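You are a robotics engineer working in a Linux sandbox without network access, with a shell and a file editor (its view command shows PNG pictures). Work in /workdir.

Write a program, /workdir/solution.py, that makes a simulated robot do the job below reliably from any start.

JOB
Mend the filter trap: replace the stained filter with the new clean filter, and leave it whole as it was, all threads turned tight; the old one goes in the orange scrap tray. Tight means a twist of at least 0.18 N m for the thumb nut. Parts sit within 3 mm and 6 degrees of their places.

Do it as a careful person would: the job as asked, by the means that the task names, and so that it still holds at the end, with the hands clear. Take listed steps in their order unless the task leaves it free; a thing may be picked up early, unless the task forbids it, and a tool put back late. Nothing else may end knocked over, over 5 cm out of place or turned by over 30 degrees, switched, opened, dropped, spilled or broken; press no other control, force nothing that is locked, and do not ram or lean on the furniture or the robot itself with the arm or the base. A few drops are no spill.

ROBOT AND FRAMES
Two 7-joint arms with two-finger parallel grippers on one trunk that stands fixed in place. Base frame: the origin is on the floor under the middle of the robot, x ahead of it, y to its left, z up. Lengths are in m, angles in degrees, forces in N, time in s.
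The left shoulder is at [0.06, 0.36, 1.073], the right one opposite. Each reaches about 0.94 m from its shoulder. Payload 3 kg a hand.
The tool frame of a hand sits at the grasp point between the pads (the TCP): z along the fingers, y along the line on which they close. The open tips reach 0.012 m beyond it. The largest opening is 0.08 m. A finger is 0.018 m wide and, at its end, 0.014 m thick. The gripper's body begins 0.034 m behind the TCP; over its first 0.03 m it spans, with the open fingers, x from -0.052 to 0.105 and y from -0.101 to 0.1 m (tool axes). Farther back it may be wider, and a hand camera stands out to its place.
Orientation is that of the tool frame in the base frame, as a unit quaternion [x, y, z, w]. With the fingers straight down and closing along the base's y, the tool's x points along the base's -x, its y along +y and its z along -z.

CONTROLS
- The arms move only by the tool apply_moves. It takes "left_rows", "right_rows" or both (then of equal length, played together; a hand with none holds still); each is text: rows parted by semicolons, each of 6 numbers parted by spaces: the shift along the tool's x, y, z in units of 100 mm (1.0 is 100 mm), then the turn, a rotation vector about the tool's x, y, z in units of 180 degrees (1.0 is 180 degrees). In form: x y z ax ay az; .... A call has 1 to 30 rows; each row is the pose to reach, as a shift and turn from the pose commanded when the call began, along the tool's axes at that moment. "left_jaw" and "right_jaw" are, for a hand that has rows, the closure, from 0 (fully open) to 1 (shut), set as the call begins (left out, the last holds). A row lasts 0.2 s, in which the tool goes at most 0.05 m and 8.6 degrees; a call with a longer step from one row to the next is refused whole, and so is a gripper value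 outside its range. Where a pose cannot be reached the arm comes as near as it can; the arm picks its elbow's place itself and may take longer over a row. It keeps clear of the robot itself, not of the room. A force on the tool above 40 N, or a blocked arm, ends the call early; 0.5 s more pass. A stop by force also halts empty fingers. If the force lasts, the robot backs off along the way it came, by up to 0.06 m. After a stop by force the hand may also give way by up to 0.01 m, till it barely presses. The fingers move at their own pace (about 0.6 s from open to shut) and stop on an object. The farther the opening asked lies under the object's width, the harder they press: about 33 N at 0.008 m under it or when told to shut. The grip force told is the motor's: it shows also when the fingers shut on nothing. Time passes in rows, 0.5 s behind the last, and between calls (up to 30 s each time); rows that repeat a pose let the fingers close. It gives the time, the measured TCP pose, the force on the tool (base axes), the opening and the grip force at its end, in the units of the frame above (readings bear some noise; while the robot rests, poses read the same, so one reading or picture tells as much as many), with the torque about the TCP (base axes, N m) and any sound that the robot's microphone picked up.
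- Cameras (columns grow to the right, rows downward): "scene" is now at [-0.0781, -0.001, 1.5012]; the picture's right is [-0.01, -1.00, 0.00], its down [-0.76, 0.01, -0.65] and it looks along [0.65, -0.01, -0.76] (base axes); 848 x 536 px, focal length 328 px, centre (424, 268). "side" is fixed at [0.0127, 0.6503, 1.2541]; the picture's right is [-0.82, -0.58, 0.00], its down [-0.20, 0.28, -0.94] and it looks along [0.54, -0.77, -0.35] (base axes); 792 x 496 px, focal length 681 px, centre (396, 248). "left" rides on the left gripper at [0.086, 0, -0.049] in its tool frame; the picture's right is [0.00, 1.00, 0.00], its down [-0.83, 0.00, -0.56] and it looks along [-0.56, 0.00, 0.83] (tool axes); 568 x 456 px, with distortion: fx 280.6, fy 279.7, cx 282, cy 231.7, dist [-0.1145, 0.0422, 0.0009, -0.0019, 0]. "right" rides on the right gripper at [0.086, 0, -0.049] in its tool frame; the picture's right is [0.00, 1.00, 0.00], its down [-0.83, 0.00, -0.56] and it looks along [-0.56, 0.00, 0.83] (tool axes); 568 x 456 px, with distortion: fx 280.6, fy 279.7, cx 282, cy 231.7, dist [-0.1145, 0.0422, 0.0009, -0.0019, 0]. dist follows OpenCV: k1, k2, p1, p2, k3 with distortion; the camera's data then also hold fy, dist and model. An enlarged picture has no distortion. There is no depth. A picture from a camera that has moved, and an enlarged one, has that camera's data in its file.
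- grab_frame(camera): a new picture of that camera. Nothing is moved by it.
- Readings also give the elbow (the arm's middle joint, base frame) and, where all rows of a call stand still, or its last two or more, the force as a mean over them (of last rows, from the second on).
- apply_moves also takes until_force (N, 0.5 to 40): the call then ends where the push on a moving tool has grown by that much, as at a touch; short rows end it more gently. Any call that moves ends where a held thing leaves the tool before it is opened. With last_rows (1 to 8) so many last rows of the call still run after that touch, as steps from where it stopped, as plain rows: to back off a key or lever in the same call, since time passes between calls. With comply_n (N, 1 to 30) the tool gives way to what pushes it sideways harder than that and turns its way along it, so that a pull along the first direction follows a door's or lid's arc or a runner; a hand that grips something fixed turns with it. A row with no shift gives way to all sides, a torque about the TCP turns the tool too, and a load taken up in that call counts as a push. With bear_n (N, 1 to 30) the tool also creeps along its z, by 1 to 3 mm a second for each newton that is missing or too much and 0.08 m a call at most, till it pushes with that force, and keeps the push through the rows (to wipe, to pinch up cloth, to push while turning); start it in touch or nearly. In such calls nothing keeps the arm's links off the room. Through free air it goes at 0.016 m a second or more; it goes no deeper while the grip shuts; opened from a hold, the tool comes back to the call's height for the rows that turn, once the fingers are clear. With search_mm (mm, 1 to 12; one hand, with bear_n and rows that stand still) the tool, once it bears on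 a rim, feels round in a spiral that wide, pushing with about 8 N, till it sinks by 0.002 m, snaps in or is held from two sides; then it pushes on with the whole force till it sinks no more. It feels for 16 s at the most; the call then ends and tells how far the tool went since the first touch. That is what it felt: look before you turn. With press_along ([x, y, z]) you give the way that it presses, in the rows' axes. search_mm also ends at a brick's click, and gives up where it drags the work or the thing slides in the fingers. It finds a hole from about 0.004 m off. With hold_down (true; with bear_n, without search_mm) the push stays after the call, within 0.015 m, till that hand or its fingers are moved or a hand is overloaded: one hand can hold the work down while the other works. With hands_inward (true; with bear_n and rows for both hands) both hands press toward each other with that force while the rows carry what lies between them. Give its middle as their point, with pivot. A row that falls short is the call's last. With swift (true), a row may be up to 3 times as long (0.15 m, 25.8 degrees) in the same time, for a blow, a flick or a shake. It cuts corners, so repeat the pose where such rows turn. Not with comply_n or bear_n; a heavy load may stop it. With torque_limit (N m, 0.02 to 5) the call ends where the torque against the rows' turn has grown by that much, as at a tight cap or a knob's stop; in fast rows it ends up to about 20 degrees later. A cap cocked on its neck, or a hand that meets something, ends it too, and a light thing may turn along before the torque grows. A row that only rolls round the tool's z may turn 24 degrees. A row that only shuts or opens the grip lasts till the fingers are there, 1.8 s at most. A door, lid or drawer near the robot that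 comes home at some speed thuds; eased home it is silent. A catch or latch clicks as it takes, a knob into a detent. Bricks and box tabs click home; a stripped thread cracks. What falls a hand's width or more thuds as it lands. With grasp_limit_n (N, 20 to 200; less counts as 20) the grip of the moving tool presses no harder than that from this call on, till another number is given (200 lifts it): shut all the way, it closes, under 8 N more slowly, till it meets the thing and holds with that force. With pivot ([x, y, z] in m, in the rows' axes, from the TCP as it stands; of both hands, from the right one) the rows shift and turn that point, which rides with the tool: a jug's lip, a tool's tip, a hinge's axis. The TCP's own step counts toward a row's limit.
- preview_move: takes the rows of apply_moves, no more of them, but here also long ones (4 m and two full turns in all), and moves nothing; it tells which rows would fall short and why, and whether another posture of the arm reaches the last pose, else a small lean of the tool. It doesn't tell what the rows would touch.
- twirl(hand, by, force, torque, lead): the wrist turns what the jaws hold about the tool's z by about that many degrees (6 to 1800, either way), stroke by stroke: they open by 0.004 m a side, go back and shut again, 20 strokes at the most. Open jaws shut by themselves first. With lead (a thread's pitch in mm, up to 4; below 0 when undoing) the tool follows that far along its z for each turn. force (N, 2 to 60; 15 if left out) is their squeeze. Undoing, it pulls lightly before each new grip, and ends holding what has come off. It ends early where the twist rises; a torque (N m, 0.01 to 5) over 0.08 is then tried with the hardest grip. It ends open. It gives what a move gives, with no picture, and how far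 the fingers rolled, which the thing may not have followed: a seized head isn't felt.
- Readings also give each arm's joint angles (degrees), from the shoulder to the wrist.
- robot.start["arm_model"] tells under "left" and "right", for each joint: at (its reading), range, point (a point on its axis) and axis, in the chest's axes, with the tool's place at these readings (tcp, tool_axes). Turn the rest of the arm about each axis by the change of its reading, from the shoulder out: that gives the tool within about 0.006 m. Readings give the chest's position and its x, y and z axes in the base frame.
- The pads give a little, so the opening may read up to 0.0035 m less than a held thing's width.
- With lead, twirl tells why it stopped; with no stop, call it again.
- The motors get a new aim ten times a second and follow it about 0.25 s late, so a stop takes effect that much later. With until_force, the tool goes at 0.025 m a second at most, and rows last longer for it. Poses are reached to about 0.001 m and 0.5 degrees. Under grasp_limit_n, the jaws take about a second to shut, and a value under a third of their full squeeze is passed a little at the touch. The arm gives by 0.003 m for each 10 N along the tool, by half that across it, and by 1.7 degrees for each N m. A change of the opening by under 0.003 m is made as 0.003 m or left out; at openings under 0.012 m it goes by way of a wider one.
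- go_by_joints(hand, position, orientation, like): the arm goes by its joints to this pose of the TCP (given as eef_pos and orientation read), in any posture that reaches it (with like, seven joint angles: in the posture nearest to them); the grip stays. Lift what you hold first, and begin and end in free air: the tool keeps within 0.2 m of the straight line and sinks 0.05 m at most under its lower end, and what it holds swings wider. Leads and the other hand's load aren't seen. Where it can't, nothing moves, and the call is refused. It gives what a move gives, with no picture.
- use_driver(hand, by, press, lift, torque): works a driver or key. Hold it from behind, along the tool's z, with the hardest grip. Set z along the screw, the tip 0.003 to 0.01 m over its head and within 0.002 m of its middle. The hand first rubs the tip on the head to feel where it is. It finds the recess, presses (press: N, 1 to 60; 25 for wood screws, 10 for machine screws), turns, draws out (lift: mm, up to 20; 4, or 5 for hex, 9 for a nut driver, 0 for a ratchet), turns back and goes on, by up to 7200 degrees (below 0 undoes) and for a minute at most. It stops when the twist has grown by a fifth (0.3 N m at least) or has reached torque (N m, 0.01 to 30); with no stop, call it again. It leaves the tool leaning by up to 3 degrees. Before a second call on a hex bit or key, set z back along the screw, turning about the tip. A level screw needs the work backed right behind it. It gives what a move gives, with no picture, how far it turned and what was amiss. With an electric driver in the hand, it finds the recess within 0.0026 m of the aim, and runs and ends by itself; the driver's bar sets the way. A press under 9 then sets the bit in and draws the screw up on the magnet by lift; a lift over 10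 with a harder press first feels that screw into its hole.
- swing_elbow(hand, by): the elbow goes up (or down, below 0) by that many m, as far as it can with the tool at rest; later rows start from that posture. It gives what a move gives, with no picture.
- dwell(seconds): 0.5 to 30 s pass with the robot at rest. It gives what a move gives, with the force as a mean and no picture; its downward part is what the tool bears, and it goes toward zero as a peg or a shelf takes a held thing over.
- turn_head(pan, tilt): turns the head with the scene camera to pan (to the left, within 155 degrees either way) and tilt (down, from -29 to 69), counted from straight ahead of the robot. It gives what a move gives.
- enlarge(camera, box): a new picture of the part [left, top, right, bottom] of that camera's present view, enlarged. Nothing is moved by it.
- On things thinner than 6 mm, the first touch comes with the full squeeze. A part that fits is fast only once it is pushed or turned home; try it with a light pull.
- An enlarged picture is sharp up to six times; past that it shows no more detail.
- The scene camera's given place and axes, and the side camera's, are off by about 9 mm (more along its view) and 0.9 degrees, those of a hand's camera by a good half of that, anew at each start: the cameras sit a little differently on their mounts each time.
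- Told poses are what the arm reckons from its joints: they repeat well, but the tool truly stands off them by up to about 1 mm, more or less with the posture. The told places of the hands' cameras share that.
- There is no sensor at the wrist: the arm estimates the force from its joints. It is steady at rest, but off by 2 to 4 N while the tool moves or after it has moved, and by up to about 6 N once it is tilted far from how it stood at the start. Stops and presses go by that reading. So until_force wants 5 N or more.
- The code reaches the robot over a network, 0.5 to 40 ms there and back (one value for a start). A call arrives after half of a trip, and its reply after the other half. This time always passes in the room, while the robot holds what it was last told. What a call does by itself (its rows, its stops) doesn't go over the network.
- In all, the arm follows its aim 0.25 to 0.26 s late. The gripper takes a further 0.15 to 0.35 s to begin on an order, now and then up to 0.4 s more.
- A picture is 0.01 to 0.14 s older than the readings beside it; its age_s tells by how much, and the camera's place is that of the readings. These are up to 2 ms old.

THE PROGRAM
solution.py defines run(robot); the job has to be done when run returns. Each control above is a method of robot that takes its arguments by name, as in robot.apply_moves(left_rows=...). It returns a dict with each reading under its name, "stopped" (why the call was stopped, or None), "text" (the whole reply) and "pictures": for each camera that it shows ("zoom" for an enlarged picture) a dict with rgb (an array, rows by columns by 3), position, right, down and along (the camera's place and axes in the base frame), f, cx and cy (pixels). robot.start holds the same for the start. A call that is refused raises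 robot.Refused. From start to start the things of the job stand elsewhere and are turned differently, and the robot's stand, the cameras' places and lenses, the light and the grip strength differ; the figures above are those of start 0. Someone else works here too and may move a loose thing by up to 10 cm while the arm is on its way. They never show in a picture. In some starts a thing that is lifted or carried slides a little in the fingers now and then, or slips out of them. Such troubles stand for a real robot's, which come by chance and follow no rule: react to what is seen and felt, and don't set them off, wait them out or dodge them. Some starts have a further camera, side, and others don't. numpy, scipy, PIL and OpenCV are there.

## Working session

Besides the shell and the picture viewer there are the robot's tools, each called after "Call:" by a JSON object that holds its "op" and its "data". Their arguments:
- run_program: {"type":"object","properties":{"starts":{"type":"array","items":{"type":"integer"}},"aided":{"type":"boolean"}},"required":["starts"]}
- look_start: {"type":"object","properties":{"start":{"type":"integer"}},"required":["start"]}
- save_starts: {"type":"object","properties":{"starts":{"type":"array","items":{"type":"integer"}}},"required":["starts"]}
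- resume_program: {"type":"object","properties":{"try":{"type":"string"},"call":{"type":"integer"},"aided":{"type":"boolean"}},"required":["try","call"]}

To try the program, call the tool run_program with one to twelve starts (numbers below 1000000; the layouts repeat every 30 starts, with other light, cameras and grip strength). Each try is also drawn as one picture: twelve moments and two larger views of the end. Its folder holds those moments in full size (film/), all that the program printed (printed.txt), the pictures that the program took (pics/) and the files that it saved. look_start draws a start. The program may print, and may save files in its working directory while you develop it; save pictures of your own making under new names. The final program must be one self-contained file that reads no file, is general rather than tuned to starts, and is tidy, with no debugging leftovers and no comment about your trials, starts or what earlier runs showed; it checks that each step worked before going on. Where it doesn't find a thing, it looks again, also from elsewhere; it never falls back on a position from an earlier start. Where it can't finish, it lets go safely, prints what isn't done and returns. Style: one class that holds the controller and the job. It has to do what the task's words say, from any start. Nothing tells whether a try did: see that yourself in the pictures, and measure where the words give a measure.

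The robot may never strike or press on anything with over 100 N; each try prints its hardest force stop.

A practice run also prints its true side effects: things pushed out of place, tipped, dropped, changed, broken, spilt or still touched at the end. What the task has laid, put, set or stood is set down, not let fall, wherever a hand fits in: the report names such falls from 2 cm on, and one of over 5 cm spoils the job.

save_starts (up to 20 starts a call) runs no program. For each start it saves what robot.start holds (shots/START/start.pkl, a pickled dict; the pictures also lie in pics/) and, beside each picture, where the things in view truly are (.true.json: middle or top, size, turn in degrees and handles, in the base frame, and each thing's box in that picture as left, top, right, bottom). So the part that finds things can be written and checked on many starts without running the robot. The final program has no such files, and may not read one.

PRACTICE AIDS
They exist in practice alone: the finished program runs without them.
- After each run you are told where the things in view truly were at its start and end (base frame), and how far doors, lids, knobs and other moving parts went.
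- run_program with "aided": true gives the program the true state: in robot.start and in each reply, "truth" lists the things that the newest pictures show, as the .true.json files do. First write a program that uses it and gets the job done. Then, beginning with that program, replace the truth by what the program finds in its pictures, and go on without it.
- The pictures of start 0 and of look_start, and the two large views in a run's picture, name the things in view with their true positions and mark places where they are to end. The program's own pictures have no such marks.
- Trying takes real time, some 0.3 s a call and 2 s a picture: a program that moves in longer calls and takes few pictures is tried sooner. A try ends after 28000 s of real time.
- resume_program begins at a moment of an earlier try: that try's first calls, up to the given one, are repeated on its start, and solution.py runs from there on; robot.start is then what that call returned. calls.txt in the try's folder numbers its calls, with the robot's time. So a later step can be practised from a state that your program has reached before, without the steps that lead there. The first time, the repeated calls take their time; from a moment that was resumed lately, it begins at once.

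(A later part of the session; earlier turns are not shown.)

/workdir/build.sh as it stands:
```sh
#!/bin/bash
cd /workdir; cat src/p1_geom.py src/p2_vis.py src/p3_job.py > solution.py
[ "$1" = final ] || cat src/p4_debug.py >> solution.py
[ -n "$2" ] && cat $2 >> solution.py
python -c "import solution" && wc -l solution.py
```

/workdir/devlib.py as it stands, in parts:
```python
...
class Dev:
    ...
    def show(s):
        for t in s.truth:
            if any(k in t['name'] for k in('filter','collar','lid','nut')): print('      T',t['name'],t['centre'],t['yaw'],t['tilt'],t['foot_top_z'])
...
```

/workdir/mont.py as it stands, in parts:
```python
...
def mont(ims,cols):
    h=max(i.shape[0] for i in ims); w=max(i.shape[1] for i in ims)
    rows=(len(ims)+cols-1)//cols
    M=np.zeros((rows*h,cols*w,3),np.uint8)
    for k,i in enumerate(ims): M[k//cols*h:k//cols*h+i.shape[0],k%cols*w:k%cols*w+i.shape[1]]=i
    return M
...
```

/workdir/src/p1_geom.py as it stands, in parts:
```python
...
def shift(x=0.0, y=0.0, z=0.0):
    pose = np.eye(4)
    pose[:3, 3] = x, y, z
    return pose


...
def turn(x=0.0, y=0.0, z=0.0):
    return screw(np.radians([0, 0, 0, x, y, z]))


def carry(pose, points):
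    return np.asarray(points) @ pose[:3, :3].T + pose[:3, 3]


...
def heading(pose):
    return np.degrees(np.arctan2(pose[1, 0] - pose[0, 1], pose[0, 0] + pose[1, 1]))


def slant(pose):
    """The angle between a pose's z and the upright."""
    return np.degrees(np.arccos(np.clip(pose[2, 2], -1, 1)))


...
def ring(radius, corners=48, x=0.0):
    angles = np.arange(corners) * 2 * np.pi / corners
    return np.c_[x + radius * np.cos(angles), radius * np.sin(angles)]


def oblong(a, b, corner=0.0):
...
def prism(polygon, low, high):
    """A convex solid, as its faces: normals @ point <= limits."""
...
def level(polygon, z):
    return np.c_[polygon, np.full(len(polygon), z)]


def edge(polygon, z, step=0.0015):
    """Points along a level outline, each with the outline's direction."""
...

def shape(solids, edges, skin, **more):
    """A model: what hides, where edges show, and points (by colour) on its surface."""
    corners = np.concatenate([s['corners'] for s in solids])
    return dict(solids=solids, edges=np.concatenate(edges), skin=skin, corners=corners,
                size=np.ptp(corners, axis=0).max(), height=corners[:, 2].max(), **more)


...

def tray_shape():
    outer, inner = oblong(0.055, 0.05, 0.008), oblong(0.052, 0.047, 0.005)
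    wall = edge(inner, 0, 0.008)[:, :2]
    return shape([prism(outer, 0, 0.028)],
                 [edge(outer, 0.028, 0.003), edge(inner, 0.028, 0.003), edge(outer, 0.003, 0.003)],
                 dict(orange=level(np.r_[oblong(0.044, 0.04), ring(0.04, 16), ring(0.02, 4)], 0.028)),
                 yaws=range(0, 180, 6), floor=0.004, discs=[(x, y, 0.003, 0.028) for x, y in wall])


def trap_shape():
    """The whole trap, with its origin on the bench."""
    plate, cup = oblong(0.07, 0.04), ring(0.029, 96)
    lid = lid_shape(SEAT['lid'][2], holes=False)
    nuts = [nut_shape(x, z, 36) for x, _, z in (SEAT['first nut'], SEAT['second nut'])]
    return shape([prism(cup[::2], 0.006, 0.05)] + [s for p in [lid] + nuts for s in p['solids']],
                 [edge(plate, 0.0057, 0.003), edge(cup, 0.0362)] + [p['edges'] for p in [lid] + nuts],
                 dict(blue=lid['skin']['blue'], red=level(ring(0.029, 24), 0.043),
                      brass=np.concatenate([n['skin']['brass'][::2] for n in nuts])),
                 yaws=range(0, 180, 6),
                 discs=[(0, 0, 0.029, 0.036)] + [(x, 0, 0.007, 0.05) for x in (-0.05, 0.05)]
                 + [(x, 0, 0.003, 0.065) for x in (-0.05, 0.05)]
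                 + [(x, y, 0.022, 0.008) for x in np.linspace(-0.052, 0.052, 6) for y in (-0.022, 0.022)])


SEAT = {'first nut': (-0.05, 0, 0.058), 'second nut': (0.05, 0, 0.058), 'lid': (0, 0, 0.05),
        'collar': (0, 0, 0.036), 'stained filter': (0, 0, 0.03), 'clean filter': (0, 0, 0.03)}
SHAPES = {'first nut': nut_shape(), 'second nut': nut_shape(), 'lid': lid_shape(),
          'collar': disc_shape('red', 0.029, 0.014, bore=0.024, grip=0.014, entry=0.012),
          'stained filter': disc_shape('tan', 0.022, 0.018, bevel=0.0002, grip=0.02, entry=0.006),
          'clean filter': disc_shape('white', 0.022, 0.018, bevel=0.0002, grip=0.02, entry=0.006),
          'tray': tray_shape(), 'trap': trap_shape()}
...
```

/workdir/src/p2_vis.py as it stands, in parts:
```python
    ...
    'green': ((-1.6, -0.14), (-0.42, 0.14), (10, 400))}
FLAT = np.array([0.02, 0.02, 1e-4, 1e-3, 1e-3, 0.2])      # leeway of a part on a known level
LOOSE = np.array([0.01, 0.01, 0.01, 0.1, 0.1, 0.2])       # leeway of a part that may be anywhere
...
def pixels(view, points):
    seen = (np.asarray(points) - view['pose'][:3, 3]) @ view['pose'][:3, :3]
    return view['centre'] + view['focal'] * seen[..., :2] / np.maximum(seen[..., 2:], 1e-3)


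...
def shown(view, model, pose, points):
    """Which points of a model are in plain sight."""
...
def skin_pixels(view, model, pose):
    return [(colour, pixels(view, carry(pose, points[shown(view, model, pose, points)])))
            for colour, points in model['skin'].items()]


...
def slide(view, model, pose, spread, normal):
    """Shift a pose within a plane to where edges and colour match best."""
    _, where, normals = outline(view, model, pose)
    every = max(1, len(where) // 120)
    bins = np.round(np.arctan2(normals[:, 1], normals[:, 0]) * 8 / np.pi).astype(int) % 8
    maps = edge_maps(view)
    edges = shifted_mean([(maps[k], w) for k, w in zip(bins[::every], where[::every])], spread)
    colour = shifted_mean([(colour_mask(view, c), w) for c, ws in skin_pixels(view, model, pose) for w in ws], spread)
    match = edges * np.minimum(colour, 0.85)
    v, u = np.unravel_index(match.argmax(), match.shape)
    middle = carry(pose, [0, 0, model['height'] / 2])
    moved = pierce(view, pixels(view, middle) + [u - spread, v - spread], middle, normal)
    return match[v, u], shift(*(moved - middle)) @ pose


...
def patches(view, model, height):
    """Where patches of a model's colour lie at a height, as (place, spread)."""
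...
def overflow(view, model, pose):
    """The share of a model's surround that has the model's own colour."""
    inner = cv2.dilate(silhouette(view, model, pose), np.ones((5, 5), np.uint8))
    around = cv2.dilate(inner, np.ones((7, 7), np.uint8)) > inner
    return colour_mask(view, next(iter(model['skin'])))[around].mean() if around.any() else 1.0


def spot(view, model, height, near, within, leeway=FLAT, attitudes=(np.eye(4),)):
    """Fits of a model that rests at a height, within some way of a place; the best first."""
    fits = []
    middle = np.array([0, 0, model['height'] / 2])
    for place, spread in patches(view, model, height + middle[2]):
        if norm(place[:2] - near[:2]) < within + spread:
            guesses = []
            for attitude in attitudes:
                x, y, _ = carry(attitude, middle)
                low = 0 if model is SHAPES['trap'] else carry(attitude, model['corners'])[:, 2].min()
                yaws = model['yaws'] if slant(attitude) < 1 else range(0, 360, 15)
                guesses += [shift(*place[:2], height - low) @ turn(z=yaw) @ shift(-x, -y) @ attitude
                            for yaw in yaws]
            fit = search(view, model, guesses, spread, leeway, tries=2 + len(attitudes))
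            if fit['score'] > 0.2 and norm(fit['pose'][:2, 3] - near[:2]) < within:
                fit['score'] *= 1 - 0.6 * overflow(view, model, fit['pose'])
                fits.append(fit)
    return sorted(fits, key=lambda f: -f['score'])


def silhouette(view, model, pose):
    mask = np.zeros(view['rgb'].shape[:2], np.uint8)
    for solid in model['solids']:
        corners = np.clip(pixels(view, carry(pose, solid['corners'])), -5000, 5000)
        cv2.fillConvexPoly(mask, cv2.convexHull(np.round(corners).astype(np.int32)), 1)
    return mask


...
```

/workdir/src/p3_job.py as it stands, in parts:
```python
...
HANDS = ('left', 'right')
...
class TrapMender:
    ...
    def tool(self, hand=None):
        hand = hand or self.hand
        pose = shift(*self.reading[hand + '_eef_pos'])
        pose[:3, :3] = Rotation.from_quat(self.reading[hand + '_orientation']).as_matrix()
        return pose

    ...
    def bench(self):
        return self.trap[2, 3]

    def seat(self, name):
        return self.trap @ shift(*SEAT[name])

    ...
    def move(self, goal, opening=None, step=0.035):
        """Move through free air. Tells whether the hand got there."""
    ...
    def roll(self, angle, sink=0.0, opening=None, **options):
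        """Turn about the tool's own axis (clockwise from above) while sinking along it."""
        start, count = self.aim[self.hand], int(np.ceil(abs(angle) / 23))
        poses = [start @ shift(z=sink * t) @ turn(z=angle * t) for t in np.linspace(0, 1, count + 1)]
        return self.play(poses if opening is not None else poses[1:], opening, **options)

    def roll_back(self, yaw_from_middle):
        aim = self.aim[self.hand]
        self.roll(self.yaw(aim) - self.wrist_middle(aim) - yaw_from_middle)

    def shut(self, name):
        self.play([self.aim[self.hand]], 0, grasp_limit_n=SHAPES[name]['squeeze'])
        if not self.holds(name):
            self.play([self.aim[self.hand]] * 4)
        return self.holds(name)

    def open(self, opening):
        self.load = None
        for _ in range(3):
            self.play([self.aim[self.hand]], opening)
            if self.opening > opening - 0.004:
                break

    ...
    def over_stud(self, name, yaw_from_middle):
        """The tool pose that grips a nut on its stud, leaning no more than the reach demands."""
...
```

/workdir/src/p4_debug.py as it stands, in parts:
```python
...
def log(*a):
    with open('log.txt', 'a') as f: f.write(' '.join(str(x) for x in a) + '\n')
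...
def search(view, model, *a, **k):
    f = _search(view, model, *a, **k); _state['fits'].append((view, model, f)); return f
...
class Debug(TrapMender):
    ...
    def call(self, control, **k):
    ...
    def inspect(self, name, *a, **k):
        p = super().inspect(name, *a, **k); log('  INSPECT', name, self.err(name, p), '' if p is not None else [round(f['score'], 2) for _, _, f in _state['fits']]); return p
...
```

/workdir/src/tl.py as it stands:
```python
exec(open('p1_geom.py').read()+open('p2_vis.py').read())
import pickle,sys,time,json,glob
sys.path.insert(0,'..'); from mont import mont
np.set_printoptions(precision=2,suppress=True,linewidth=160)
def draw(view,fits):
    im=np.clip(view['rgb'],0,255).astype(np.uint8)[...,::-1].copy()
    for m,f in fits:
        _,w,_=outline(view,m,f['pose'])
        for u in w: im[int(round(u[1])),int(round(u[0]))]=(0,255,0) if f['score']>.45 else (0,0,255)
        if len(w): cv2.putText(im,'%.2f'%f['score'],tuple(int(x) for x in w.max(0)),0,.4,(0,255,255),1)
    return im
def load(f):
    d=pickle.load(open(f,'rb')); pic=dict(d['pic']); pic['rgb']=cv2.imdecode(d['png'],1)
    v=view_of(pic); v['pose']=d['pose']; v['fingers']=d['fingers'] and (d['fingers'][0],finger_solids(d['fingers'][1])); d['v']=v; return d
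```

```bash
cd /workdir && grep -n -E "^STEP|'by': 180" runs/014_start56/log.txt | tail -6 | cut -c1-110; ls runs/014_start56 | grep state | tr '\n' ' '; cat > x_torque.py <<'E'

def resume(robot, run_dir, state):
    me = Debug.__new__(Debug); me.__dict__.update(pickle.load(open('/workdir/runs/%s/state%04d.pkl' % (run_dir, state), 'rb')))
    me.robot = robot; me.reading = robot.start
    for h in HANDS:
        if h not in robot.start['pictures']: robot.start['pictures'][h] = robot.grab_frame(camera=h)['pictures'][h]
    me.aim = {h: me.tool(h) for h in HANDS}; me.ncall = 0
    return me

def run(robot):
    me = resume(robot, '014_start56', STATE)
    name = 'second nut'; me.hand = 'left'; me.where[name] = me.seat(name); me.resting['left'] = False
    def yaw():
        p = me.inspect(name, me.seat(name), 0.004)
        t = min([t for t in me.truth if t['name'] == 'thumb nut'], key=lambda t: norm(np.array(t['centre'][:2]) - me.seat(name)[:2, 3]))
        return '%.1f/%d' % ((heading(p) % 30) if p is not None else -1, t['yaw'])
    for rep in range(3):
        me.roll_back(0 + 11 * rep); me.move(me.over_stud(name, 0 + 11 * rep)); out = ['tight ' + yaw()]
        me.shut(name); me.roll(-40); me.open(0.037); out.append('loose ' + yaw())
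        for tq in (0.1, 0.14, 0.18, 0.22, 0.26, 0.3, 0.35, 0.42):
            r = me.call('twirl', hand='left', by=60, force=30, torque=tq, lead=1); me.aim['left'] = me.tool(); me.open(0.037)
            out.append('%.2f:%s%d %s' % (tq, 'T' if 'torque asked' in r['text'] else '-', r['fingers rolled'], yaw()))
        print(' | '.join(out))
E
```

```text
313:STEP screw_on first nut call 271 t 433.1
376:   #331 t559.4 tighten_nut r 1 {'hand': 'right', 'by': 180, 'force': 30, 'torque': 0.3, 'lead': 1.0} [671.
379:   #334 t571.9 tighten_nut r 1 {'hand': 'right', 'by': 180, 'force': 30, 'torque': 0.3, 'lead': 1.0} [671.
385:STEP screw_on second nut call 338 t 574.3
451:   #401 t699.0 tighten_nut l 1 {'hand': 'left', 'by': 180, 'force': 30, 'torque': 0.3, 'lead': 1.0} [669.7
454:   #404 t711.8 tighten_nut l 1 {'hand': 'left', 'by': 180, 'force': 30, 'torque': 0.3, 'lead': 1.0} [669.8
state0039.pkl state0092.pkl state0152.pkl state0173.pkl state0193.pkl state0215.pkl state0234.pkl state0252.pkl state0271.pkl state0338.pkl 
```

```bash
cd /workdir && sed -i 's/STATE/338/' x_torque.py && ./build.sh dev x_torque.py && sed -n '400,408p' runs/014_start56/calls.txt | cut -c1-120
```

```text
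1382 solution.py
400 687.2 s apply_moves
401 699.0 s twirl
402 699.0 s enlarge
403 699.8 s apply_moves
404 711.8 s twirl
405 711.8 s enlarge
406 712.5 s apply_moves
407 714.1 s apply_moves
408 714.1 s enlarge
```

Call:
{"op": "resume_program", "data": {"try": "014_start56", "call": 406, "aided": true}}

```text
start 56: the program ran to its end; ended at 1034 s after 119 calls; force stops 0; side effects: none; picture: runs/015_start56/film.png
truly, at the start (base frame, m): clean filter middle [0.557, -0.221, 0.769], turned -8.0 degrees; red collar middle [0.67, 0.0, 0.803], turned -90.0 degrees; trap lid middle [0.67, 0.0, 0.825], turned -90.0 degrees; thumb nut middle [0.67, 0.05, 0.826], turned -90.0 degrees; thumb nut middle [0.67, -0.05, 0.826], turned -90.0 degrees; orange scrap tray top [0.681, -0.199, 0.764], turned 180.0 degrees; bench scale tare button middle [0.774, 0.215, 0.779], slid to -0.0 (shut 0.0, open 0.002); scrap tray middle [0.681, -0.199, 0.774], turned 180.0 degrees; bench scale middle [0.86, 0.27, 0.769], turned -90.0 degrees; batch card middle [0.81, 0.07, 0.761], turned -86.0 degrees; vaporiser core middle [0.808, 0.463, 0.772], turned -86.0 degrees; rubber stamp middle [0.93, 0.07, 0.799], turned -90.0 degrees; vaporiser core middle [0.825, 0.509, 0.772], turned 78.0 degrees
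truly, at the end (base frame, m): clean filter middle [0.67, -0.001, 0.799], turned 12.0 degrees; red collar middle [0.67, -0.001, 0.803], turned -89.0 degrees; trap lid middle [0.671, 0.0, 0.825], turned -90.0 degrees; thumb nut middle [0.67, 0.05, 0.826], turned 139.0 degrees; thumb nut middle [0.67, -0.05, 0.826], turned -117.0 degrees; stained filter middle [0.681, -0.201, 0.773], turned -61.0 degrees; orange scrap tray top [0.681, -0.199, 0.764], turned 180.0 degrees; batch card middle [0.81, 0.07, 0.761], turned -86.0 degrees; bench scale tare button middle [0.774, 0.215, 0.779], slid to -0.0 (shut 0.0, open 0.002); scrap tray middle [0.681, -0.199, 0.774], turned 180.0 degrees; rubber stamp middle [0.93, 0.07, 0.799], turned -90.0 degrees; ink pad middle [0.935, -0.05, 0.768], turned -90.0 degrees; bench scale middle [0.86, 0.27, 0.769], turned -90.0 degrees; sponge middle [0.93, -0.19, 0.776]; bench brush middle [1.09, 0.035, 0.786], turned -90.0 degrees
truly, parts that move: bench scale tare button slides from 0 (shut) to 2 (open) mm: -0 at the start, -0 to -0 on the way, -0 at the end; cleaning spray trigger turns from 0 (shut) to 20 (open) degrees: -0 at the start, -0 to -0 on the way, -0 at the end
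tight 19.4/139 | loose 20.0/170 | 0.10:T2 12.4/163 | 0.14:T2 10.1/160 | 0.18:T1 8.3/158 | 0.22:T2 6.5/157 | 0.26:T1 2.3/152 | 0.30:T1 29.4/150 | 0.35:T2 22.0/142 | 0.42:T1 19.2/139
tight 19.1/139 | loose 29.9/-180 | 0.10:T2 18.7/169 | 0.14:T2 11.6/162 | 0.18:T2 8.2/158 | 0.22:T1 3.4/153 | 0.26:T2 2.9/153 | 0.30:T1 0.6/151 | 0.35:T1 20.7/141 | 0.42:T1 18.3/138
tight 18.3/138 | loose 27.0/147 | 0.10:T0 26.5/147 | 0.14:T0 26.2/146 | 0.18:T0 25.6/146 | 0.22:T0 23.9/144 | 0.26:T1 23.0/143 | 0.30:T1 21.5/142 | 0.35:T1 20.5/141 | 0.42:T1 18.5/139
```

```bash
cd /workdir && python - <<'E'
import cv2,numpy as np
fs=['runs/014_start32/dbg020.jpg','runs/014_start32/dbg021.jpg','runs/014_start31/dbg049.jpg','runs/014_start58/dbg020.jpg']
ims=[cv2.imread(f)[:453,:568] for f in fs]
cv2.imwrite('v/a.png',np.vstack([np.hstack(ims[:2]),np.hstack(ims[2:])]))
E
python - <<'E'
import re,glob
for f in sorted(glob.glob('/workdir/runs/014_start*/log.txt')):
    L=open(f).read().split('\n'); out=[]
    for i,l in enumerate(L):
        m=re.search(r'shut (.) 1 .*: 20,.*\] yaw(-?\d+) .*op (0.05\d+)',l)
        if m:
            t=[x for x in L[:i] if 'INSPECT collar' in x][-1]; y=float(re.search(r'tilt \d+ yaw (-?[\d.]+)',t).group(1)); z=re.search(r'([\d.]+) *\] slant',t).group(1)
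            out.append('%s z%s rel%d:%s'%(m.group(1),z,(y-float(m.group(2)))%180,m.group(3)))
    print(f[-15:-8],out[:3])
E
```

```text
start31 ['l z802.2 rel130:0.0573', 'l z766.4 rel120:0.0554']
start32 []
start33 ['l z801.7 rel130:0.0573', 'l z765.8 rel136:0.0575']
start35 ['l z801.4 rel130:0.0574', 'l z766.8 rel120:0.0552']
start36 ['l z802.7 rel130:0.0574', 'l z767. rel16:0.0555']
start38 ['l z802.3 rel130:0.0574', 'l z766.9 rel130:0.0572']
start39 ['l z802.3 rel130:0.0574', 'l z766.6 rel141:0.057']
start40 ['l z802.3 rel130:0.0572', 'l z766.5 rel120:0.0545']
start51 ['l z803.3 rel130:0.0574', 'l z767.1 rel130:0.057']
start53 ['l z802.1 rel130:0.0572', 'l z766. rel120:0.0554']
start56 ['r z802.5 rel50:0.0574', 'r z766.6 rel51:0.0574']
start58 ['l z802.3 rel130:0.0573', 'l z766.7 rel119:0.0536', 'l z766.7 rel114:0.0534']
```

View /workdir/v/a.png

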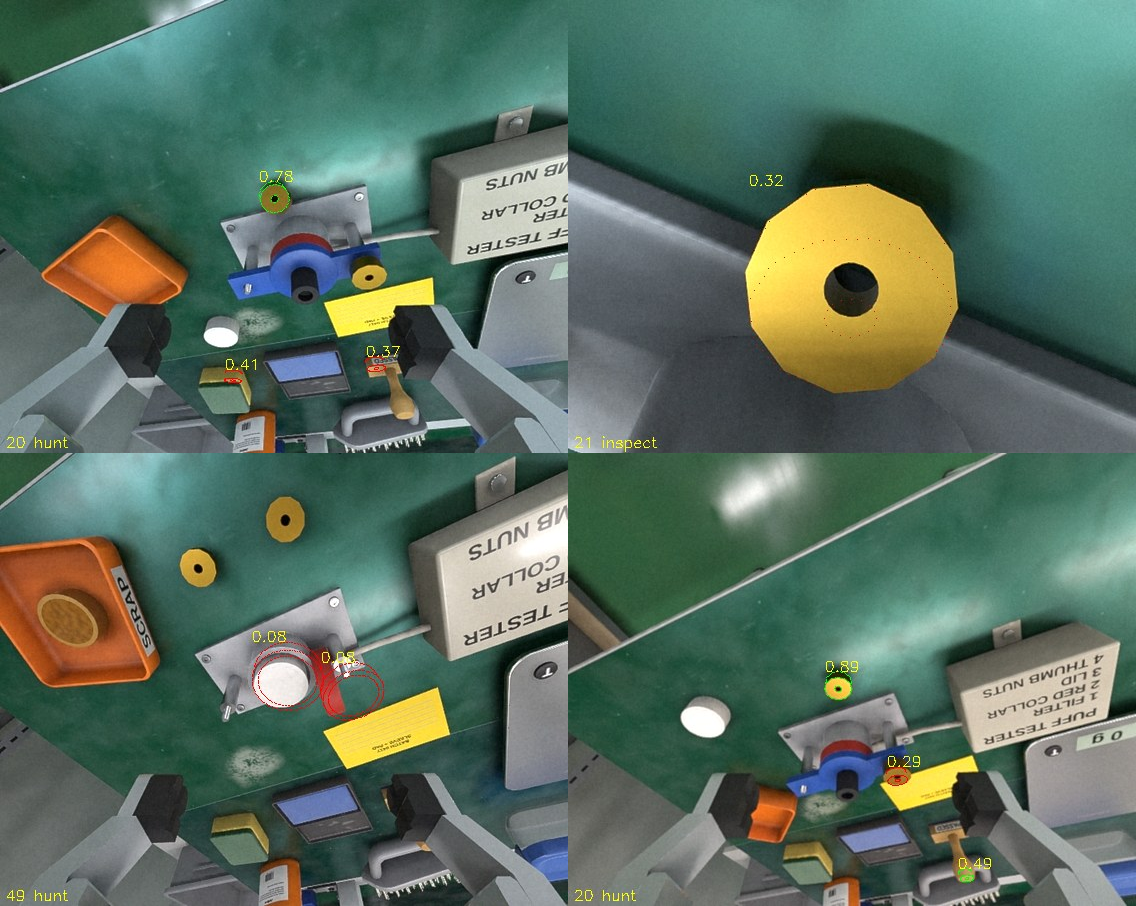

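```bash
cd /workdir && for s in 33 35 38 39 40 51 53 56; do grep -B5 " start_nut " runs/014_start$s/log.txt | grep -E "GRIP|start_nut| feel . 4" | sed -E 's/.*GRIP [a-z]+ nut (\[[^]]*\]) axis (\[[^]]*\]).*(ERR \[[^]]*\]).*/G \1 \2 \3/; s/.* feel .* (\[[0-9. -]*\]) yaw.* F (\[[^]]*\]).*/feel \1 \2/; s/.* start_nut .* (\[[0-9. -]*\]) yaw.* F (\[[^]]*\]).*/turn \1 \2;/' | tr -s ' ' | tr '\n' ' ' | sed "s/^/$s /; s/; /\n   /"; echo; done; grep -h -B3 -A1 "search_mm" runs/014_start*/log.txt | grep -v GRIP | cut -c1-130 | sed -E "s/stopped in.*//" | head -24; grep -B12 "^RECOVER" runs/014_start53/log.txt | cut -c1-150 | grep -E "GRIP|INSP|feel"
```

```text
33 G [ 0.4 -0.1 -0.5] [-0.1 -0.1] ERR [0.4 0. 1.2] feel [720. -0.1 840.4] [0.8, 1.0, 2.8] turn [719.8 -0.1 839.8] [-4.2, -2.9, 1.4]
   G [ 1.1 -0.4 -0.5] [0.3 0. ] ERR [-0.2 -1.4 -0.5] feel [720.9 101.8 837.9] [-1.1, 2.8, 0.6] turn [718.8 99.8 837.5] [-5.3, 3.8, 4.3]; 
35 G [ 1. 0.3 -0.5] [0. 0.1] ERR [0.6 0.7 2.9] feel [720. 0.1 840.9] [1.5, 1.8, 2.2] turn [720.4 0.2 840.5] [-2.9, 2.3, 4.0]
   G [ 0.2 -0.5 0.1] [0.1 0.3] ERR [-0.3 -0.9 -0.7] feel [719.7 99.9 838.9] [-0.2, -0.4, 1.6] turn [719.4 99.3 838.2] [-6.8, 0.6, 2.9]; 
38 G [ 0.7 -0.2 0.8] [0.1 0. ] ERR [ 0.3 0.3 -0.4] feel [620.2 100.9 839.6] [-1.6, 1.4, -1.1] turn [619.7 100.2 839. ] [-0.6, 0.5, -0.2]
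   G [ 1. -0.4 0.3] [ 0.2 -0. ] ERR [ 0.6 -0.1 -0.1] feel [620.5 201.5 839.4] [-0.1, 0.7, -0.7] turn [618.2 199.6 838.6] [-5.5, -0.6, 0.6]; 
39 G [ 1.8 -0.1 1.1] [ 0.2 -1.6] ERR [-0.7 -1.4 -0.2] feel [670.1 50.7 839.9] [-0.8, -0.6, 0.9] turn [669. 49.6 839.5] [-0.1, 4.6, 2.8]
   G [0.8 0.7 0.6] [-0.1 0.2] ERR [-0.8 -0.7 -0.4] feel [670. 149.7 840.8] [-0.7, 0.6, -0.7] turn [670.2 149.9 839.1] [4.3, 0.8, -0.5]; 
40 G [-1. 0.4 0.5] [ 0.2 -0.1] ERR [-0.3 0.3 -0.2] feel [569.4 -0.7 839.6] [1.4, -0.3, 1.6] turn [569.9 -0.5 839.1] [-1.3, -2.3, 2.7]
   G [-1.2 0.5 -0.4] [ 0. -0.2] ERR [-0.1 0.3 -0. ] feel [569.7 98.8 838.6] [0.3, -0.8, -0.2] turn [570.7 99.5 838. ] [-3.2, -2.7, 2.1]; 
51 G [-0.4 0.5 0. ] [ 0. -0.1] ERR [-0. 1.5 0.4] feel [570.2 150.1 840.3] [-0.4, 0.0, 0.9] turn [570.5 150.4 839.8] [0.5, -4.0, -0.1]
   G [-0.7 0. 0.1] [-0.1 0. ] ERR [-0.3 0.6 0.2] feel [570.4 250.1 840.1] [-1.1, 0.9, 1.2] turn [570.2 251.4 839.6] [0.9, -0.9, 2.2]; 
53 G [-0.7 0.9 0.7] [ 0.8 -0.3] ERR [-1. 0.7 -0.4] feel [769.5 -0.5 839.5] [0.2, -0.7, -1.0] turn [770.8 -0.1 838.6] [5.4, -5.4, -1.1]
   G [-0.2 0.5 -0.2] [-0.1 -0.4] ERR [-1. 0.4 -0.4] feel [769.8 99.9 838.6] [-1.7, 0.1, 1.6] turn [770. 100.1 837.8] [-0.7, -1.9, 3.9]; 
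56 G [ 0.6 0.2 -0.4] [ 0.3 -0.1] ERR [ 0.3 0.5 -0.1] feel [670. -50.1 839.1] [0.6, 1.4, 1.1] turn [670.7 -50.8 838.3] [-4.1, 1.5, 0.9]
   G [ 0.6 -0.3 0.2] [ 0.1 -2.3] ERR [-0.1 -0.3 -0.1] feel [669.9 50.8 838.8] [-0.3, -2.0, 0.0] turn [669.3 49.7 838.2] [-7.2, 0.7, 2.8]; 
   #227 t378.1 move l 3 {} [720.3  48.9 821. ] yaw-40 F [-0.4, -0.1, 0.8] Tz -0.07 op 0.0426 19.9  
   #228 t379.7 feel l 6 {'until_force': 6} [720.3  49.2 813.3] yaw-40 F [0.3, -0.1, 1.6] Tz -0.08 op 0.0426 20.1 
   #229 t380.8 feel l 3 {'until_force': 6} [720.2  49.2 813.2] yaw-40 F [0.6, -0.3, 1.2] Tz -0.07 op 0.0426 20.2 
   #230 t387.7 put_in_trap l 1 {'bear_n': 8, 'search_mm': 2.5} [720.7  49.  809.6] yaw-39 F [-1.1, -0.2, 1.4] Tz -0.14 op 0.0426 2
   #231 t388.9 feel l 2 {'until_force': 6} [720.6  49.  809.6] yaw-39 F [-0.8, -0.6, 0.4] Tz -0.1 op 0.0426 20.1 
--
   #226 t364.6 move l 3 {} [620.7 149.5 820.4] yaw-40 F [0.6, 0.5, 0.4] Tz 0.25 op 0.0425 17.8  
   #227 t366.1 feel l 5 {'until_force': 6} [620.8 149.7 813.6] yaw-40 F [2.0, 0.3, 0.4] Tz 0.24 op 0.0425 17.5 
   #228 t367.1 feel l 3 {'until_force': 6} [620.8 149.8 813.3] yaw-40 F [1.5, -0.3, 0.9] Tz 0.15 op 0.0425 17.5 
   #229 t373.0 put_in_trap l 1 {'bear_n': 8, 'search_mm': 2.5} [619.4 149.7 810.3] yaw-38 F [0.8, -0.3, 1.4] Tz 0.15 op 0.0425 17.
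   #230 t374.1 feel l 2 {'until_force': 6} [619.4 149.8 810.2] yaw-38 F [-0.2, 0.5, 1.6] Tz 0.14 op 0.0425 17.4 
  INSPECT lid at [769.5  50.9 823.9] slant 0.6 yaw 89.9 ERR [-0.5  0.9 -1.1] tilt 0 yaw -90.0 score 0.89 
  INSPECT first nut at [670.4  80.3 767.5] slant 0.2 yaw 22.1 ERR [-0.6  1.3 -0.5] tilt 0 yaw 112.0 score 0.99 
   #296 t469.6 feel l 15 {'until_force': 9} [670.1  79.7 774.5] yaw-20 F [-0.9, 0.2, 0.7] Tz -0.04 op 0.0373 0.0  
   #298 t473.2 feel l 9 {'until_force': 15} [670.3  79.9 799.7] yaw-20 F [-0.6, 0.6, -3.1] Tz 0.04 op 0.0252 38.1  
  GRIP first nut [-0.   0.3 -0.4] axis [1.  1.2] at [670.3  80.  793.1] slant 1.2 yaw 22.1 ERR [-0.7  1.   0.1] tilt 1 yaw 112.0 score 0.97
```

```bash
cd /workdir && python - <<'E'
import re,glob,collections,numpy as np
S=collections.defaultdict(list)
for f in glob.glob('runs/014_start*/log.txt'):
    for l in open(f):
        m=re.match(r'  (INSPECT|GRIP) (\w+ ?\w*?) (at|\[).*score ([\d.]+)',l)
        if m: S[m.group(1),re.sub('first |second ','',m.group(2))].append(float(m.group(4)))
for k,v in sorted(S.items()): print(k,len(v),np.round(np.sort(v)[:4],2),np.median(v))
E
cp -r src src_bak1
```

```text
('GRIP', 'clean filter') 22 [0.59 0.66 0.66 0.67] 0.83
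('GRIP', 'collar') 44 [0.34 0.35 0.35 0.75] 0.86
('GRIP', 'lid') 38 [0.89 0.9  0.9  0.91] 0.94
('GRIP', 'nut') 80 [0.88 0.9  0.91 0.92] 0.96
('GRIP', 'stained filter') 26 [0.65 0.66 0.67 0.7 ] 0.815
('INSPECT', 'clean filter') 22 [0.67 0.68 0.71 0.73] 0.825
('INSPECT', 'collar at') 46 [0.83 0.87 0.87 0.87] 0.94
('INSPECT', 'lid at') 38 [0.81 0.85 0.86 0.86] 0.915
('INSPECT', 'nut') 80 [0.93 0.94 0.94 0.94] 0.98
('INSPECT', 'stained filter') 27 [0.48 0.7  0.7  0.74] 0.82
```

```bash
cd /workdir && grep -B1 -E "(GRIP collar.*score 0\.3|INSPECT stained.*score 0\.4|GRIP clean.*score 0\.5)" runs/014_start*/log.txt | cut -c1-220; python - <<'E'
import cv2,numpy as np,re,glob
fs=[]
for f in glob.glob('runs/014_start*/log.txt'):
    L=open(f).read().split('\n')
    for i,l in enumerate(L):
        if re.search(r"GRIP collar.*score 0\.3|INSPECT stained.*score 0\.4|GRIP clean.*score 0\.5",l):
            fs.append(f.replace('log.txt','dbg%03d.jpg'%int(L[i-1].split()[1])))
ims=[cv2.resize(cv2.imread(f),(426,340)) for f in fs]
while len(ims)%3: ims.append(ims[0]*0)
cv2.imwrite('v/a.png',np.vstack([np.hstack(ims[i:i+3]) for i in range(0,len(ims),3)]))
E
```

```text
runs/014_start31/log.txt-  look 44 check_grip clean filter
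runs/014_start31/log.txt:  GRIP clean filter [ 0.  -0.2 -0.3] axis [ 0.7 -1. ] at [727.3 -99.8 793.8] slant 1.1 yaw 0.0 ERR [ 0.3  0.2 -0.2] tilt 1 yaw 69.0 score 0.59
--
runs/014_start33/log.txt-  look 36 check_grip collar
runs/014_start33/log.txt:  GRIP collar [ 0.4 -0.7 -0.7] axis [-0.1  0.2] at [600.  339.8 812.8] slant 0.4 yaw 120.1 ERR [ 1.  -0.2  8.8] tilt 1 yaw -61.0 score 0.35
--
runs/014_start33/log.txt-  look 38 check_grip collar
runs/014_start33/log.txt:  GRIP collar [ 0.4 -0.7 -0.7] axis [-0.1  0.2] at [680.1 379.7 813.8] slant 0.2 yaw 120.1 ERR [ 1.1 -0.3  7.8] tilt 0 yaw -61.0 score 0.35
--
runs/014_start33/log.txt-  look 40 check_grip collar
runs/014_start33/log.txt:  GRIP collar [ 0.4 -0.7 -0.7] axis [-0.1  0.2] at [649.1 -70.2 814.6] slant 0.3 yaw 149.9 ERR [ 1.1 -0.2  7.6] tilt 0 yaw -31.0 score 0.34
--
runs/014_start36/log.txt-  look 42 inspect 
runs/014_start36/log.txt:  INSPECT stained filter at [525.8 -54.6 775.7] slant 2.5 yaw 150.3 ERR [-1.2 -1.6  2.7] tilt 0 yaw -26.0 score 0.48 
```

View /workdir/v/a.png

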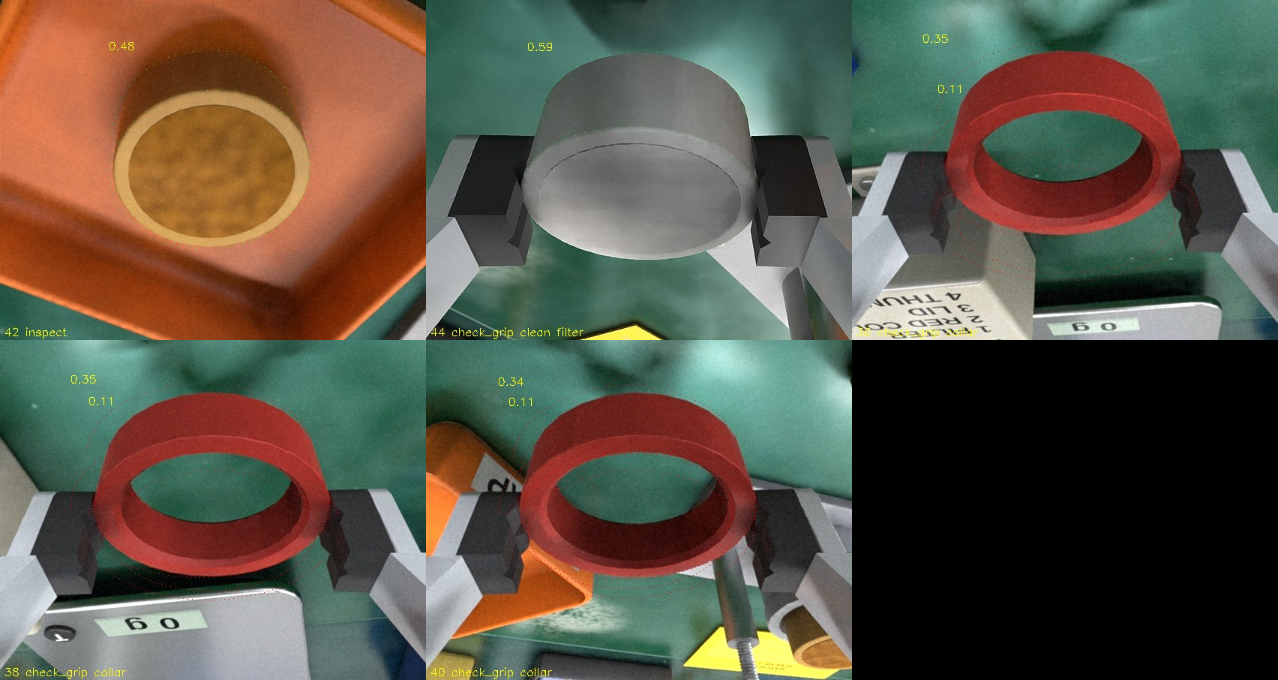

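```bash
cd /workdir && python - <<'E'
p='src/p1_geom.py'; s=open(p).read()
a=s.index("def shape(solids"); b=s.index("def tray_shape")
s=s[:a]+'''def shape(solids, edges, skin, yaws=(0,), tilts=(), symmetries=(), **more):
    """A model: what hides, where edges show, and points (by colour) on its surface."""
    corners = np.concatenate([s['corners'] for s in solids])
    spins = (0, 90) if len(yaws) > 6 else (0,)
    attitudes = [turn(z=yaw) for yaw in yaws] + [turn(z=way) @ turn(y=tilt) @ turn(z=spin) for tilt in tilts
                                                 for way in range(0, 360, 20) for spin in spins]
    return dict(solids=solids, edges=np.concatenate(edges), skin=skin, corners=corners, yaws=yaws,
                attitudes=attitudes, symmetries=[np.eye(4), *symmetries], size=np.ptp(corners, axis=0).max(),
                middle=np.array([0, 0, corners[:, 2].max() / 2]), **more)


def nut_shape():
    head, boss, bore = ring(0.01305, 12), ring(0.007, 24), ring(0.0033, 16)
    skin = [level(np.r_[ring(0.006, 8), ring(0.0105, 12)], 0.016), level(ring(0.0125, 18), 0.0105),
            np.r_[level(ring(0.0105, 12), 0.005), level(ring(0.005, 8), 0)]]
    facing = [level(0 * skin[0][:, :2], 1), level(ring(1, 18), 0), level(0 * skin[2][:, :2], -1)]
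    return shape([prism(head, 0.005, 0.016), prism(boss, 0, 0.005)],
                 [edge(head, 0.016), edge(head, 0.005), edge(bore, 0.016), edge(bore, 0), edge(boss, 0)],
                 dict(brass=np.concatenate(skin)), (0, 10, 20), (20, 42, 65, 90, 115, 140, 160, 180),
                 facing=np.concatenate(facing), width=0.025, grip=0.015, waist=0.0105, squeeze=200, entry=0.007,
                 discs=[(0, 0, 0.013, 0.016)], room=[(0, 0, 0.033)])


def lid_shape(z=0.0, holes=True):
    bar, disc, nozzle = oblong(0.064, 0.013), ring(0.029, 96), ring(0.011, 32)
    arms = np.r_[edge(bar, z + 0.0003), edge(bar, z + 0.0079)]
    edges = [arms[norm(arms[:, :2], axis=1) > 0.030], edge(disc, z), edge(disc, z + 0.008),
             edge(nozzle, z + 0.0084), edge(nozzle, z + 0.0297), edge(ring(0.006, 24), z + 0.03)]
    if holes:
        edges += [edge(ring(0.0035, 24, x), z + 0.008) for x in (-0.05, 0.05)]
    face = np.r_[ring(0.021, 16), oblong(0.034, 0.008), oblong(0.044, 0.009), oblong(0.06, 0.009)]
    return shape([prism(bar, z, z + 0.008), prism(disc[::2], z, z + 0.008), prism(nozzle, z + 0.008, z + 0.03)],
                 edges, dict(blue=level(face, z + 0.008)), range(0, 180, 6), (15, 35, 60), [turn(z=180)],
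                 width=0.022, grip=0.023, waist=0.021, squeeze=200, entry=0.015,
                 discs=[(0, 0, 0.029, 0.008), (0, 0, 0.011, 0.03), (-0.048, 0, 0.021, 0.008),
                        (0.048, 0, 0.021, 0.008)],
                 room=[(0, 0, 0.031), (-0.048, 0, 0.022), (0.048, 0, 0.022)])


def disc_shape(colour, radius, height, inner, bevel=0.0, **more):
    """A filter (with bevelled rims) or the collar (hollow)."""
    rim, ends = ring(radius - bevel, 72), (bevel, height - bevel)
    face = np.r_[ring(0.8 * radius, 12), ring(0.4 * radius, 4)] if bevel else ring((radius + inner) / 2, 16)
    edges = [edge(rim, z) for z in ends] + [edge(ring(inner, 60), z) for z in (0, height) if inner]
    skin = np.r_[level(face, 0), level(face, height), level(ring(radius, 16), height / 2)]
    return shape([prism(rim[::2], *ends)], edges, {colour: skin}, (0,), (20, 45, 70, 90),
                 [shift(z=height) @ turn(x=180)], width=2 * radius, waist=height / 2, squeeze=20,
                 discs=[(0, 0, radius, height)], room=[(0, 0, radius + 0.021)], **more)


'''+s[b:]
a=s.index("def trap_shape"); b=s.index("SEAT = ")
s=s[:a]+'''def trap_shape():
    """The whole trap, with its origin on the bench."""
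    plate, cup = oblong(0.07, 0.04), ring(0.029, 96)
    lid, posts = lid_shape(SEAT['lid'][2], holes=False), (-0.05, 0.05)
    heads = [ring(0.0129, 36, x) for x in posts]
    return shape([prism(cup[::2], 0.006, 0.05)] + lid['solids'] + [prism(head, 0.063, 0.074) for head in heads]
                 + [prism(ring(0.007, 16, x), 0.058, 0.063) for x in posts],
                 [edge(plate, 0.0057, 0.003), edge(cup, 0.0362), lid['edges']]
                 + [edge(head, z) for head in heads for z in (0.063, 0.074)]
                 + [edge(ring(0.0033, 16, x), 0.074) for x in posts],
                 dict(blue=lid['skin']['blue'], red=level(ring(0.029, 24), 0.043),
                      brass=level(np.concatenate([ring(0.009, 10, x) for x in posts]), 0.074)),
                 range(0, 180, 6),
                 discs=[(0, 0, 0.029, 0.036)] + [(x, 0, 0.007, 0.05) for x in posts]
                 + [(x, 0, 0.003, 0.065) for x in posts]
                 + [(x, y, 0.02, 0.008) for x in np.linspace(-0.053, 0.053, 7) for y in (-0.022, 0.022)])


'''+s[b:]
s=s.replace("yaws=range(0, 180, 6), floor=0.004","range(0, 180, 6), floor=0.004")
s=s.replace("0.014, bore=0.024, grip","0.014, 0.024, grip").replace("('tan', 0.022, 0.018, bevel","('tan', 0.022, 0.018, 0.0185, bevel").replace("('white', 0.022, 0.018, bevel","('white', 0.022, 0.018, 0, bevel")
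open(p,'w').write(s)

p='src/p2_vis.py'; s=open(p).read()
s=s.replace('''    return [(colour, pixels(view, carry(pose, points[shown(view, model, pose, points)])))
            for colour, points in model['skin'].items()]''','''    """Where a model's colours should show. Metal has its own colour only where it faces up."""
    lit = model['facing'] @ pose[2, :3] > 0.55 if 'facing' in model else True
    return [(colour, pixels(view, carry(pose, points[shown(view, model, pose, points) & lit])))
            for colour, points in model['skin'].items()]''')
s=s.replace("carry(pose, [0, 0, model['height'] / 2])","carry(pose, model['middle'])")
a=s.index("def spot("); b=s.index("def silhouette")
s=s[:a]+'''def spot(view, model, height, near, within, leeway=FLAT, tumbled=False):
    """Fits of a model that rests at a height, within some way of a place; the best first."""
    count = len(model['yaws'])
    stances = [shift(*-carry(attitude, model['middle'])[:2], -carry(attitude, model['solids'][0]['corners'])[:, 2].min())
               @ attitude for attitude in model['attitudes'][count::3 * tumbled or None][:999 * tumbled]]
    stances += model['attitudes'][:count]
    fits = []
    for place, spread in patches(view, model, height + model['middle'][2]):
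        if norm(place[:2] - near[:2]) < within + spread:
            fit = search(view, model, [shift(*place[:2], height) @ stance for stance in stances], spread, leeway)
            if fit['score'] > 0.2 and norm(fit['pose'][:2, 3] - near[:2]) < within:
                fit['score'] *= 1 - 0.6 * overflow(view, model, fit['pose'])
                fits.append(fit)
    return sorted(fits, key=lambda f: -f['score'])


def measure(view, model, guess, spread, nearer, normal=(0, 0, 1)):
    """Fit a part close to a guess; failing that, any way round and at several distances from the camera."""
    yaws = model['yaws'] if len(model['yaws']) < 6 else (0, -4, 4)
    fit = search(view, model, [guess @ turn(z=yaw) for yaw in yaws], spread, LOOSE, normal)
    if fit['score'] < SURE:
        middle = carry(guess, model['middle'])
        ray = view['pose'][:3, 3] - middle
        guesses = [shift(*middle + ray / norm(ray) * way) @ attitude @ shift(*-model['middle'])
                   for way in nearer for attitude in model['attitudes']]
        fit = max(fit, search(view, model, guesses, spread + 0.008, LOOSE, ray, 12), key=lambda f: f['score'])
    pose = min((fit['pose'] @ same for same in model['symmetries']), key=lambda p: norm((p - guess)[:3, 2]) * 9 + norm((p - guess)[:3, 0]))
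    if len(model['yaws']) < 6:
        pose = pose @ turn(z=-heading(inv(guess) @ pose))
    return pose, fit['score']


'''+s[b:]
s=s.replace("FLAT = np.array","FOUND, SURE = 0.45, 0.65    # least scores of a fit that is believed, and of one that needs no rival\nFLAT = np.array")
open(p,'w').write(s)
E
cd src && cat > t9.py <<'E'
exec(open('tl.py').read())
TRUE={'collar':'red collar','clean filter':'clean filter','stained filter':'stained filter','lid':'trap lid','first nut':'thumb nut'}
cases=[('33',36,'collar'),('33',40,'collar'),('36',42,'stained filter'),('31',44,'clean filter'),('32',21,'first nut'),('32',23,'first nut')]
ims=[]
for s,n,name in cases:
    d=load(f'../runs/014_start{s}/view{n:03d}.pkl'); v=d['v']; m=SHAPES[name]; t0=time.time()
    if 'grip' in d['tag']: g=v['fingers'][0]@d['grip']; p,sc=measure(v,m,g,0.004,(0,-0.008),v['fingers'][0][:3,3]-v['pose'][:3,3])
    else: g=d['where'][name]; p,sc=measure(v,m,g,0.012,(0,0.009,-0.009))
    c=carry(p,m['middle']); t=min([t for t in d['truth'] if t['name']==TRUE[name]],key=lambda t:norm(c-t['centre']))
    print(s,n,name,'%.2f'%sc,(c-t['centre'])*1000,'slant %.1f'%slant(p),t['tilt'],'%.1fs'%(time.time()-t0))
    ims.append(cv2.resize(draw(v,[(m,dict(pose=p,score=sc))]),(426,340)))
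cv2.imwrite('../v/a.png',mont(ims,3))
E
python t9.py
```

```text
33 36 collar 0.57 [ 2.71 -0.74 -3.44] slant 1.9 1 0.4s
33 40 collar 0.58 [ 1.77 -0.2  -3.43] slant 1.8 0 0.4s
36 42 stained filter 0.77 [ 0.48  0.08 -0.73] slant 0.4 0 0.0s
31 44 clean filter 0.59 [ 0.3   0.19 -0.2 ] slant 1.1 1 0.3s
32 21 first nut 0.93 [-0.5   0.6   0.28] slant 46.5 42 0.9s
32 23 first nut 0.90 [-1.34  0.    0.11] slant 42.2 42 0.9s
```

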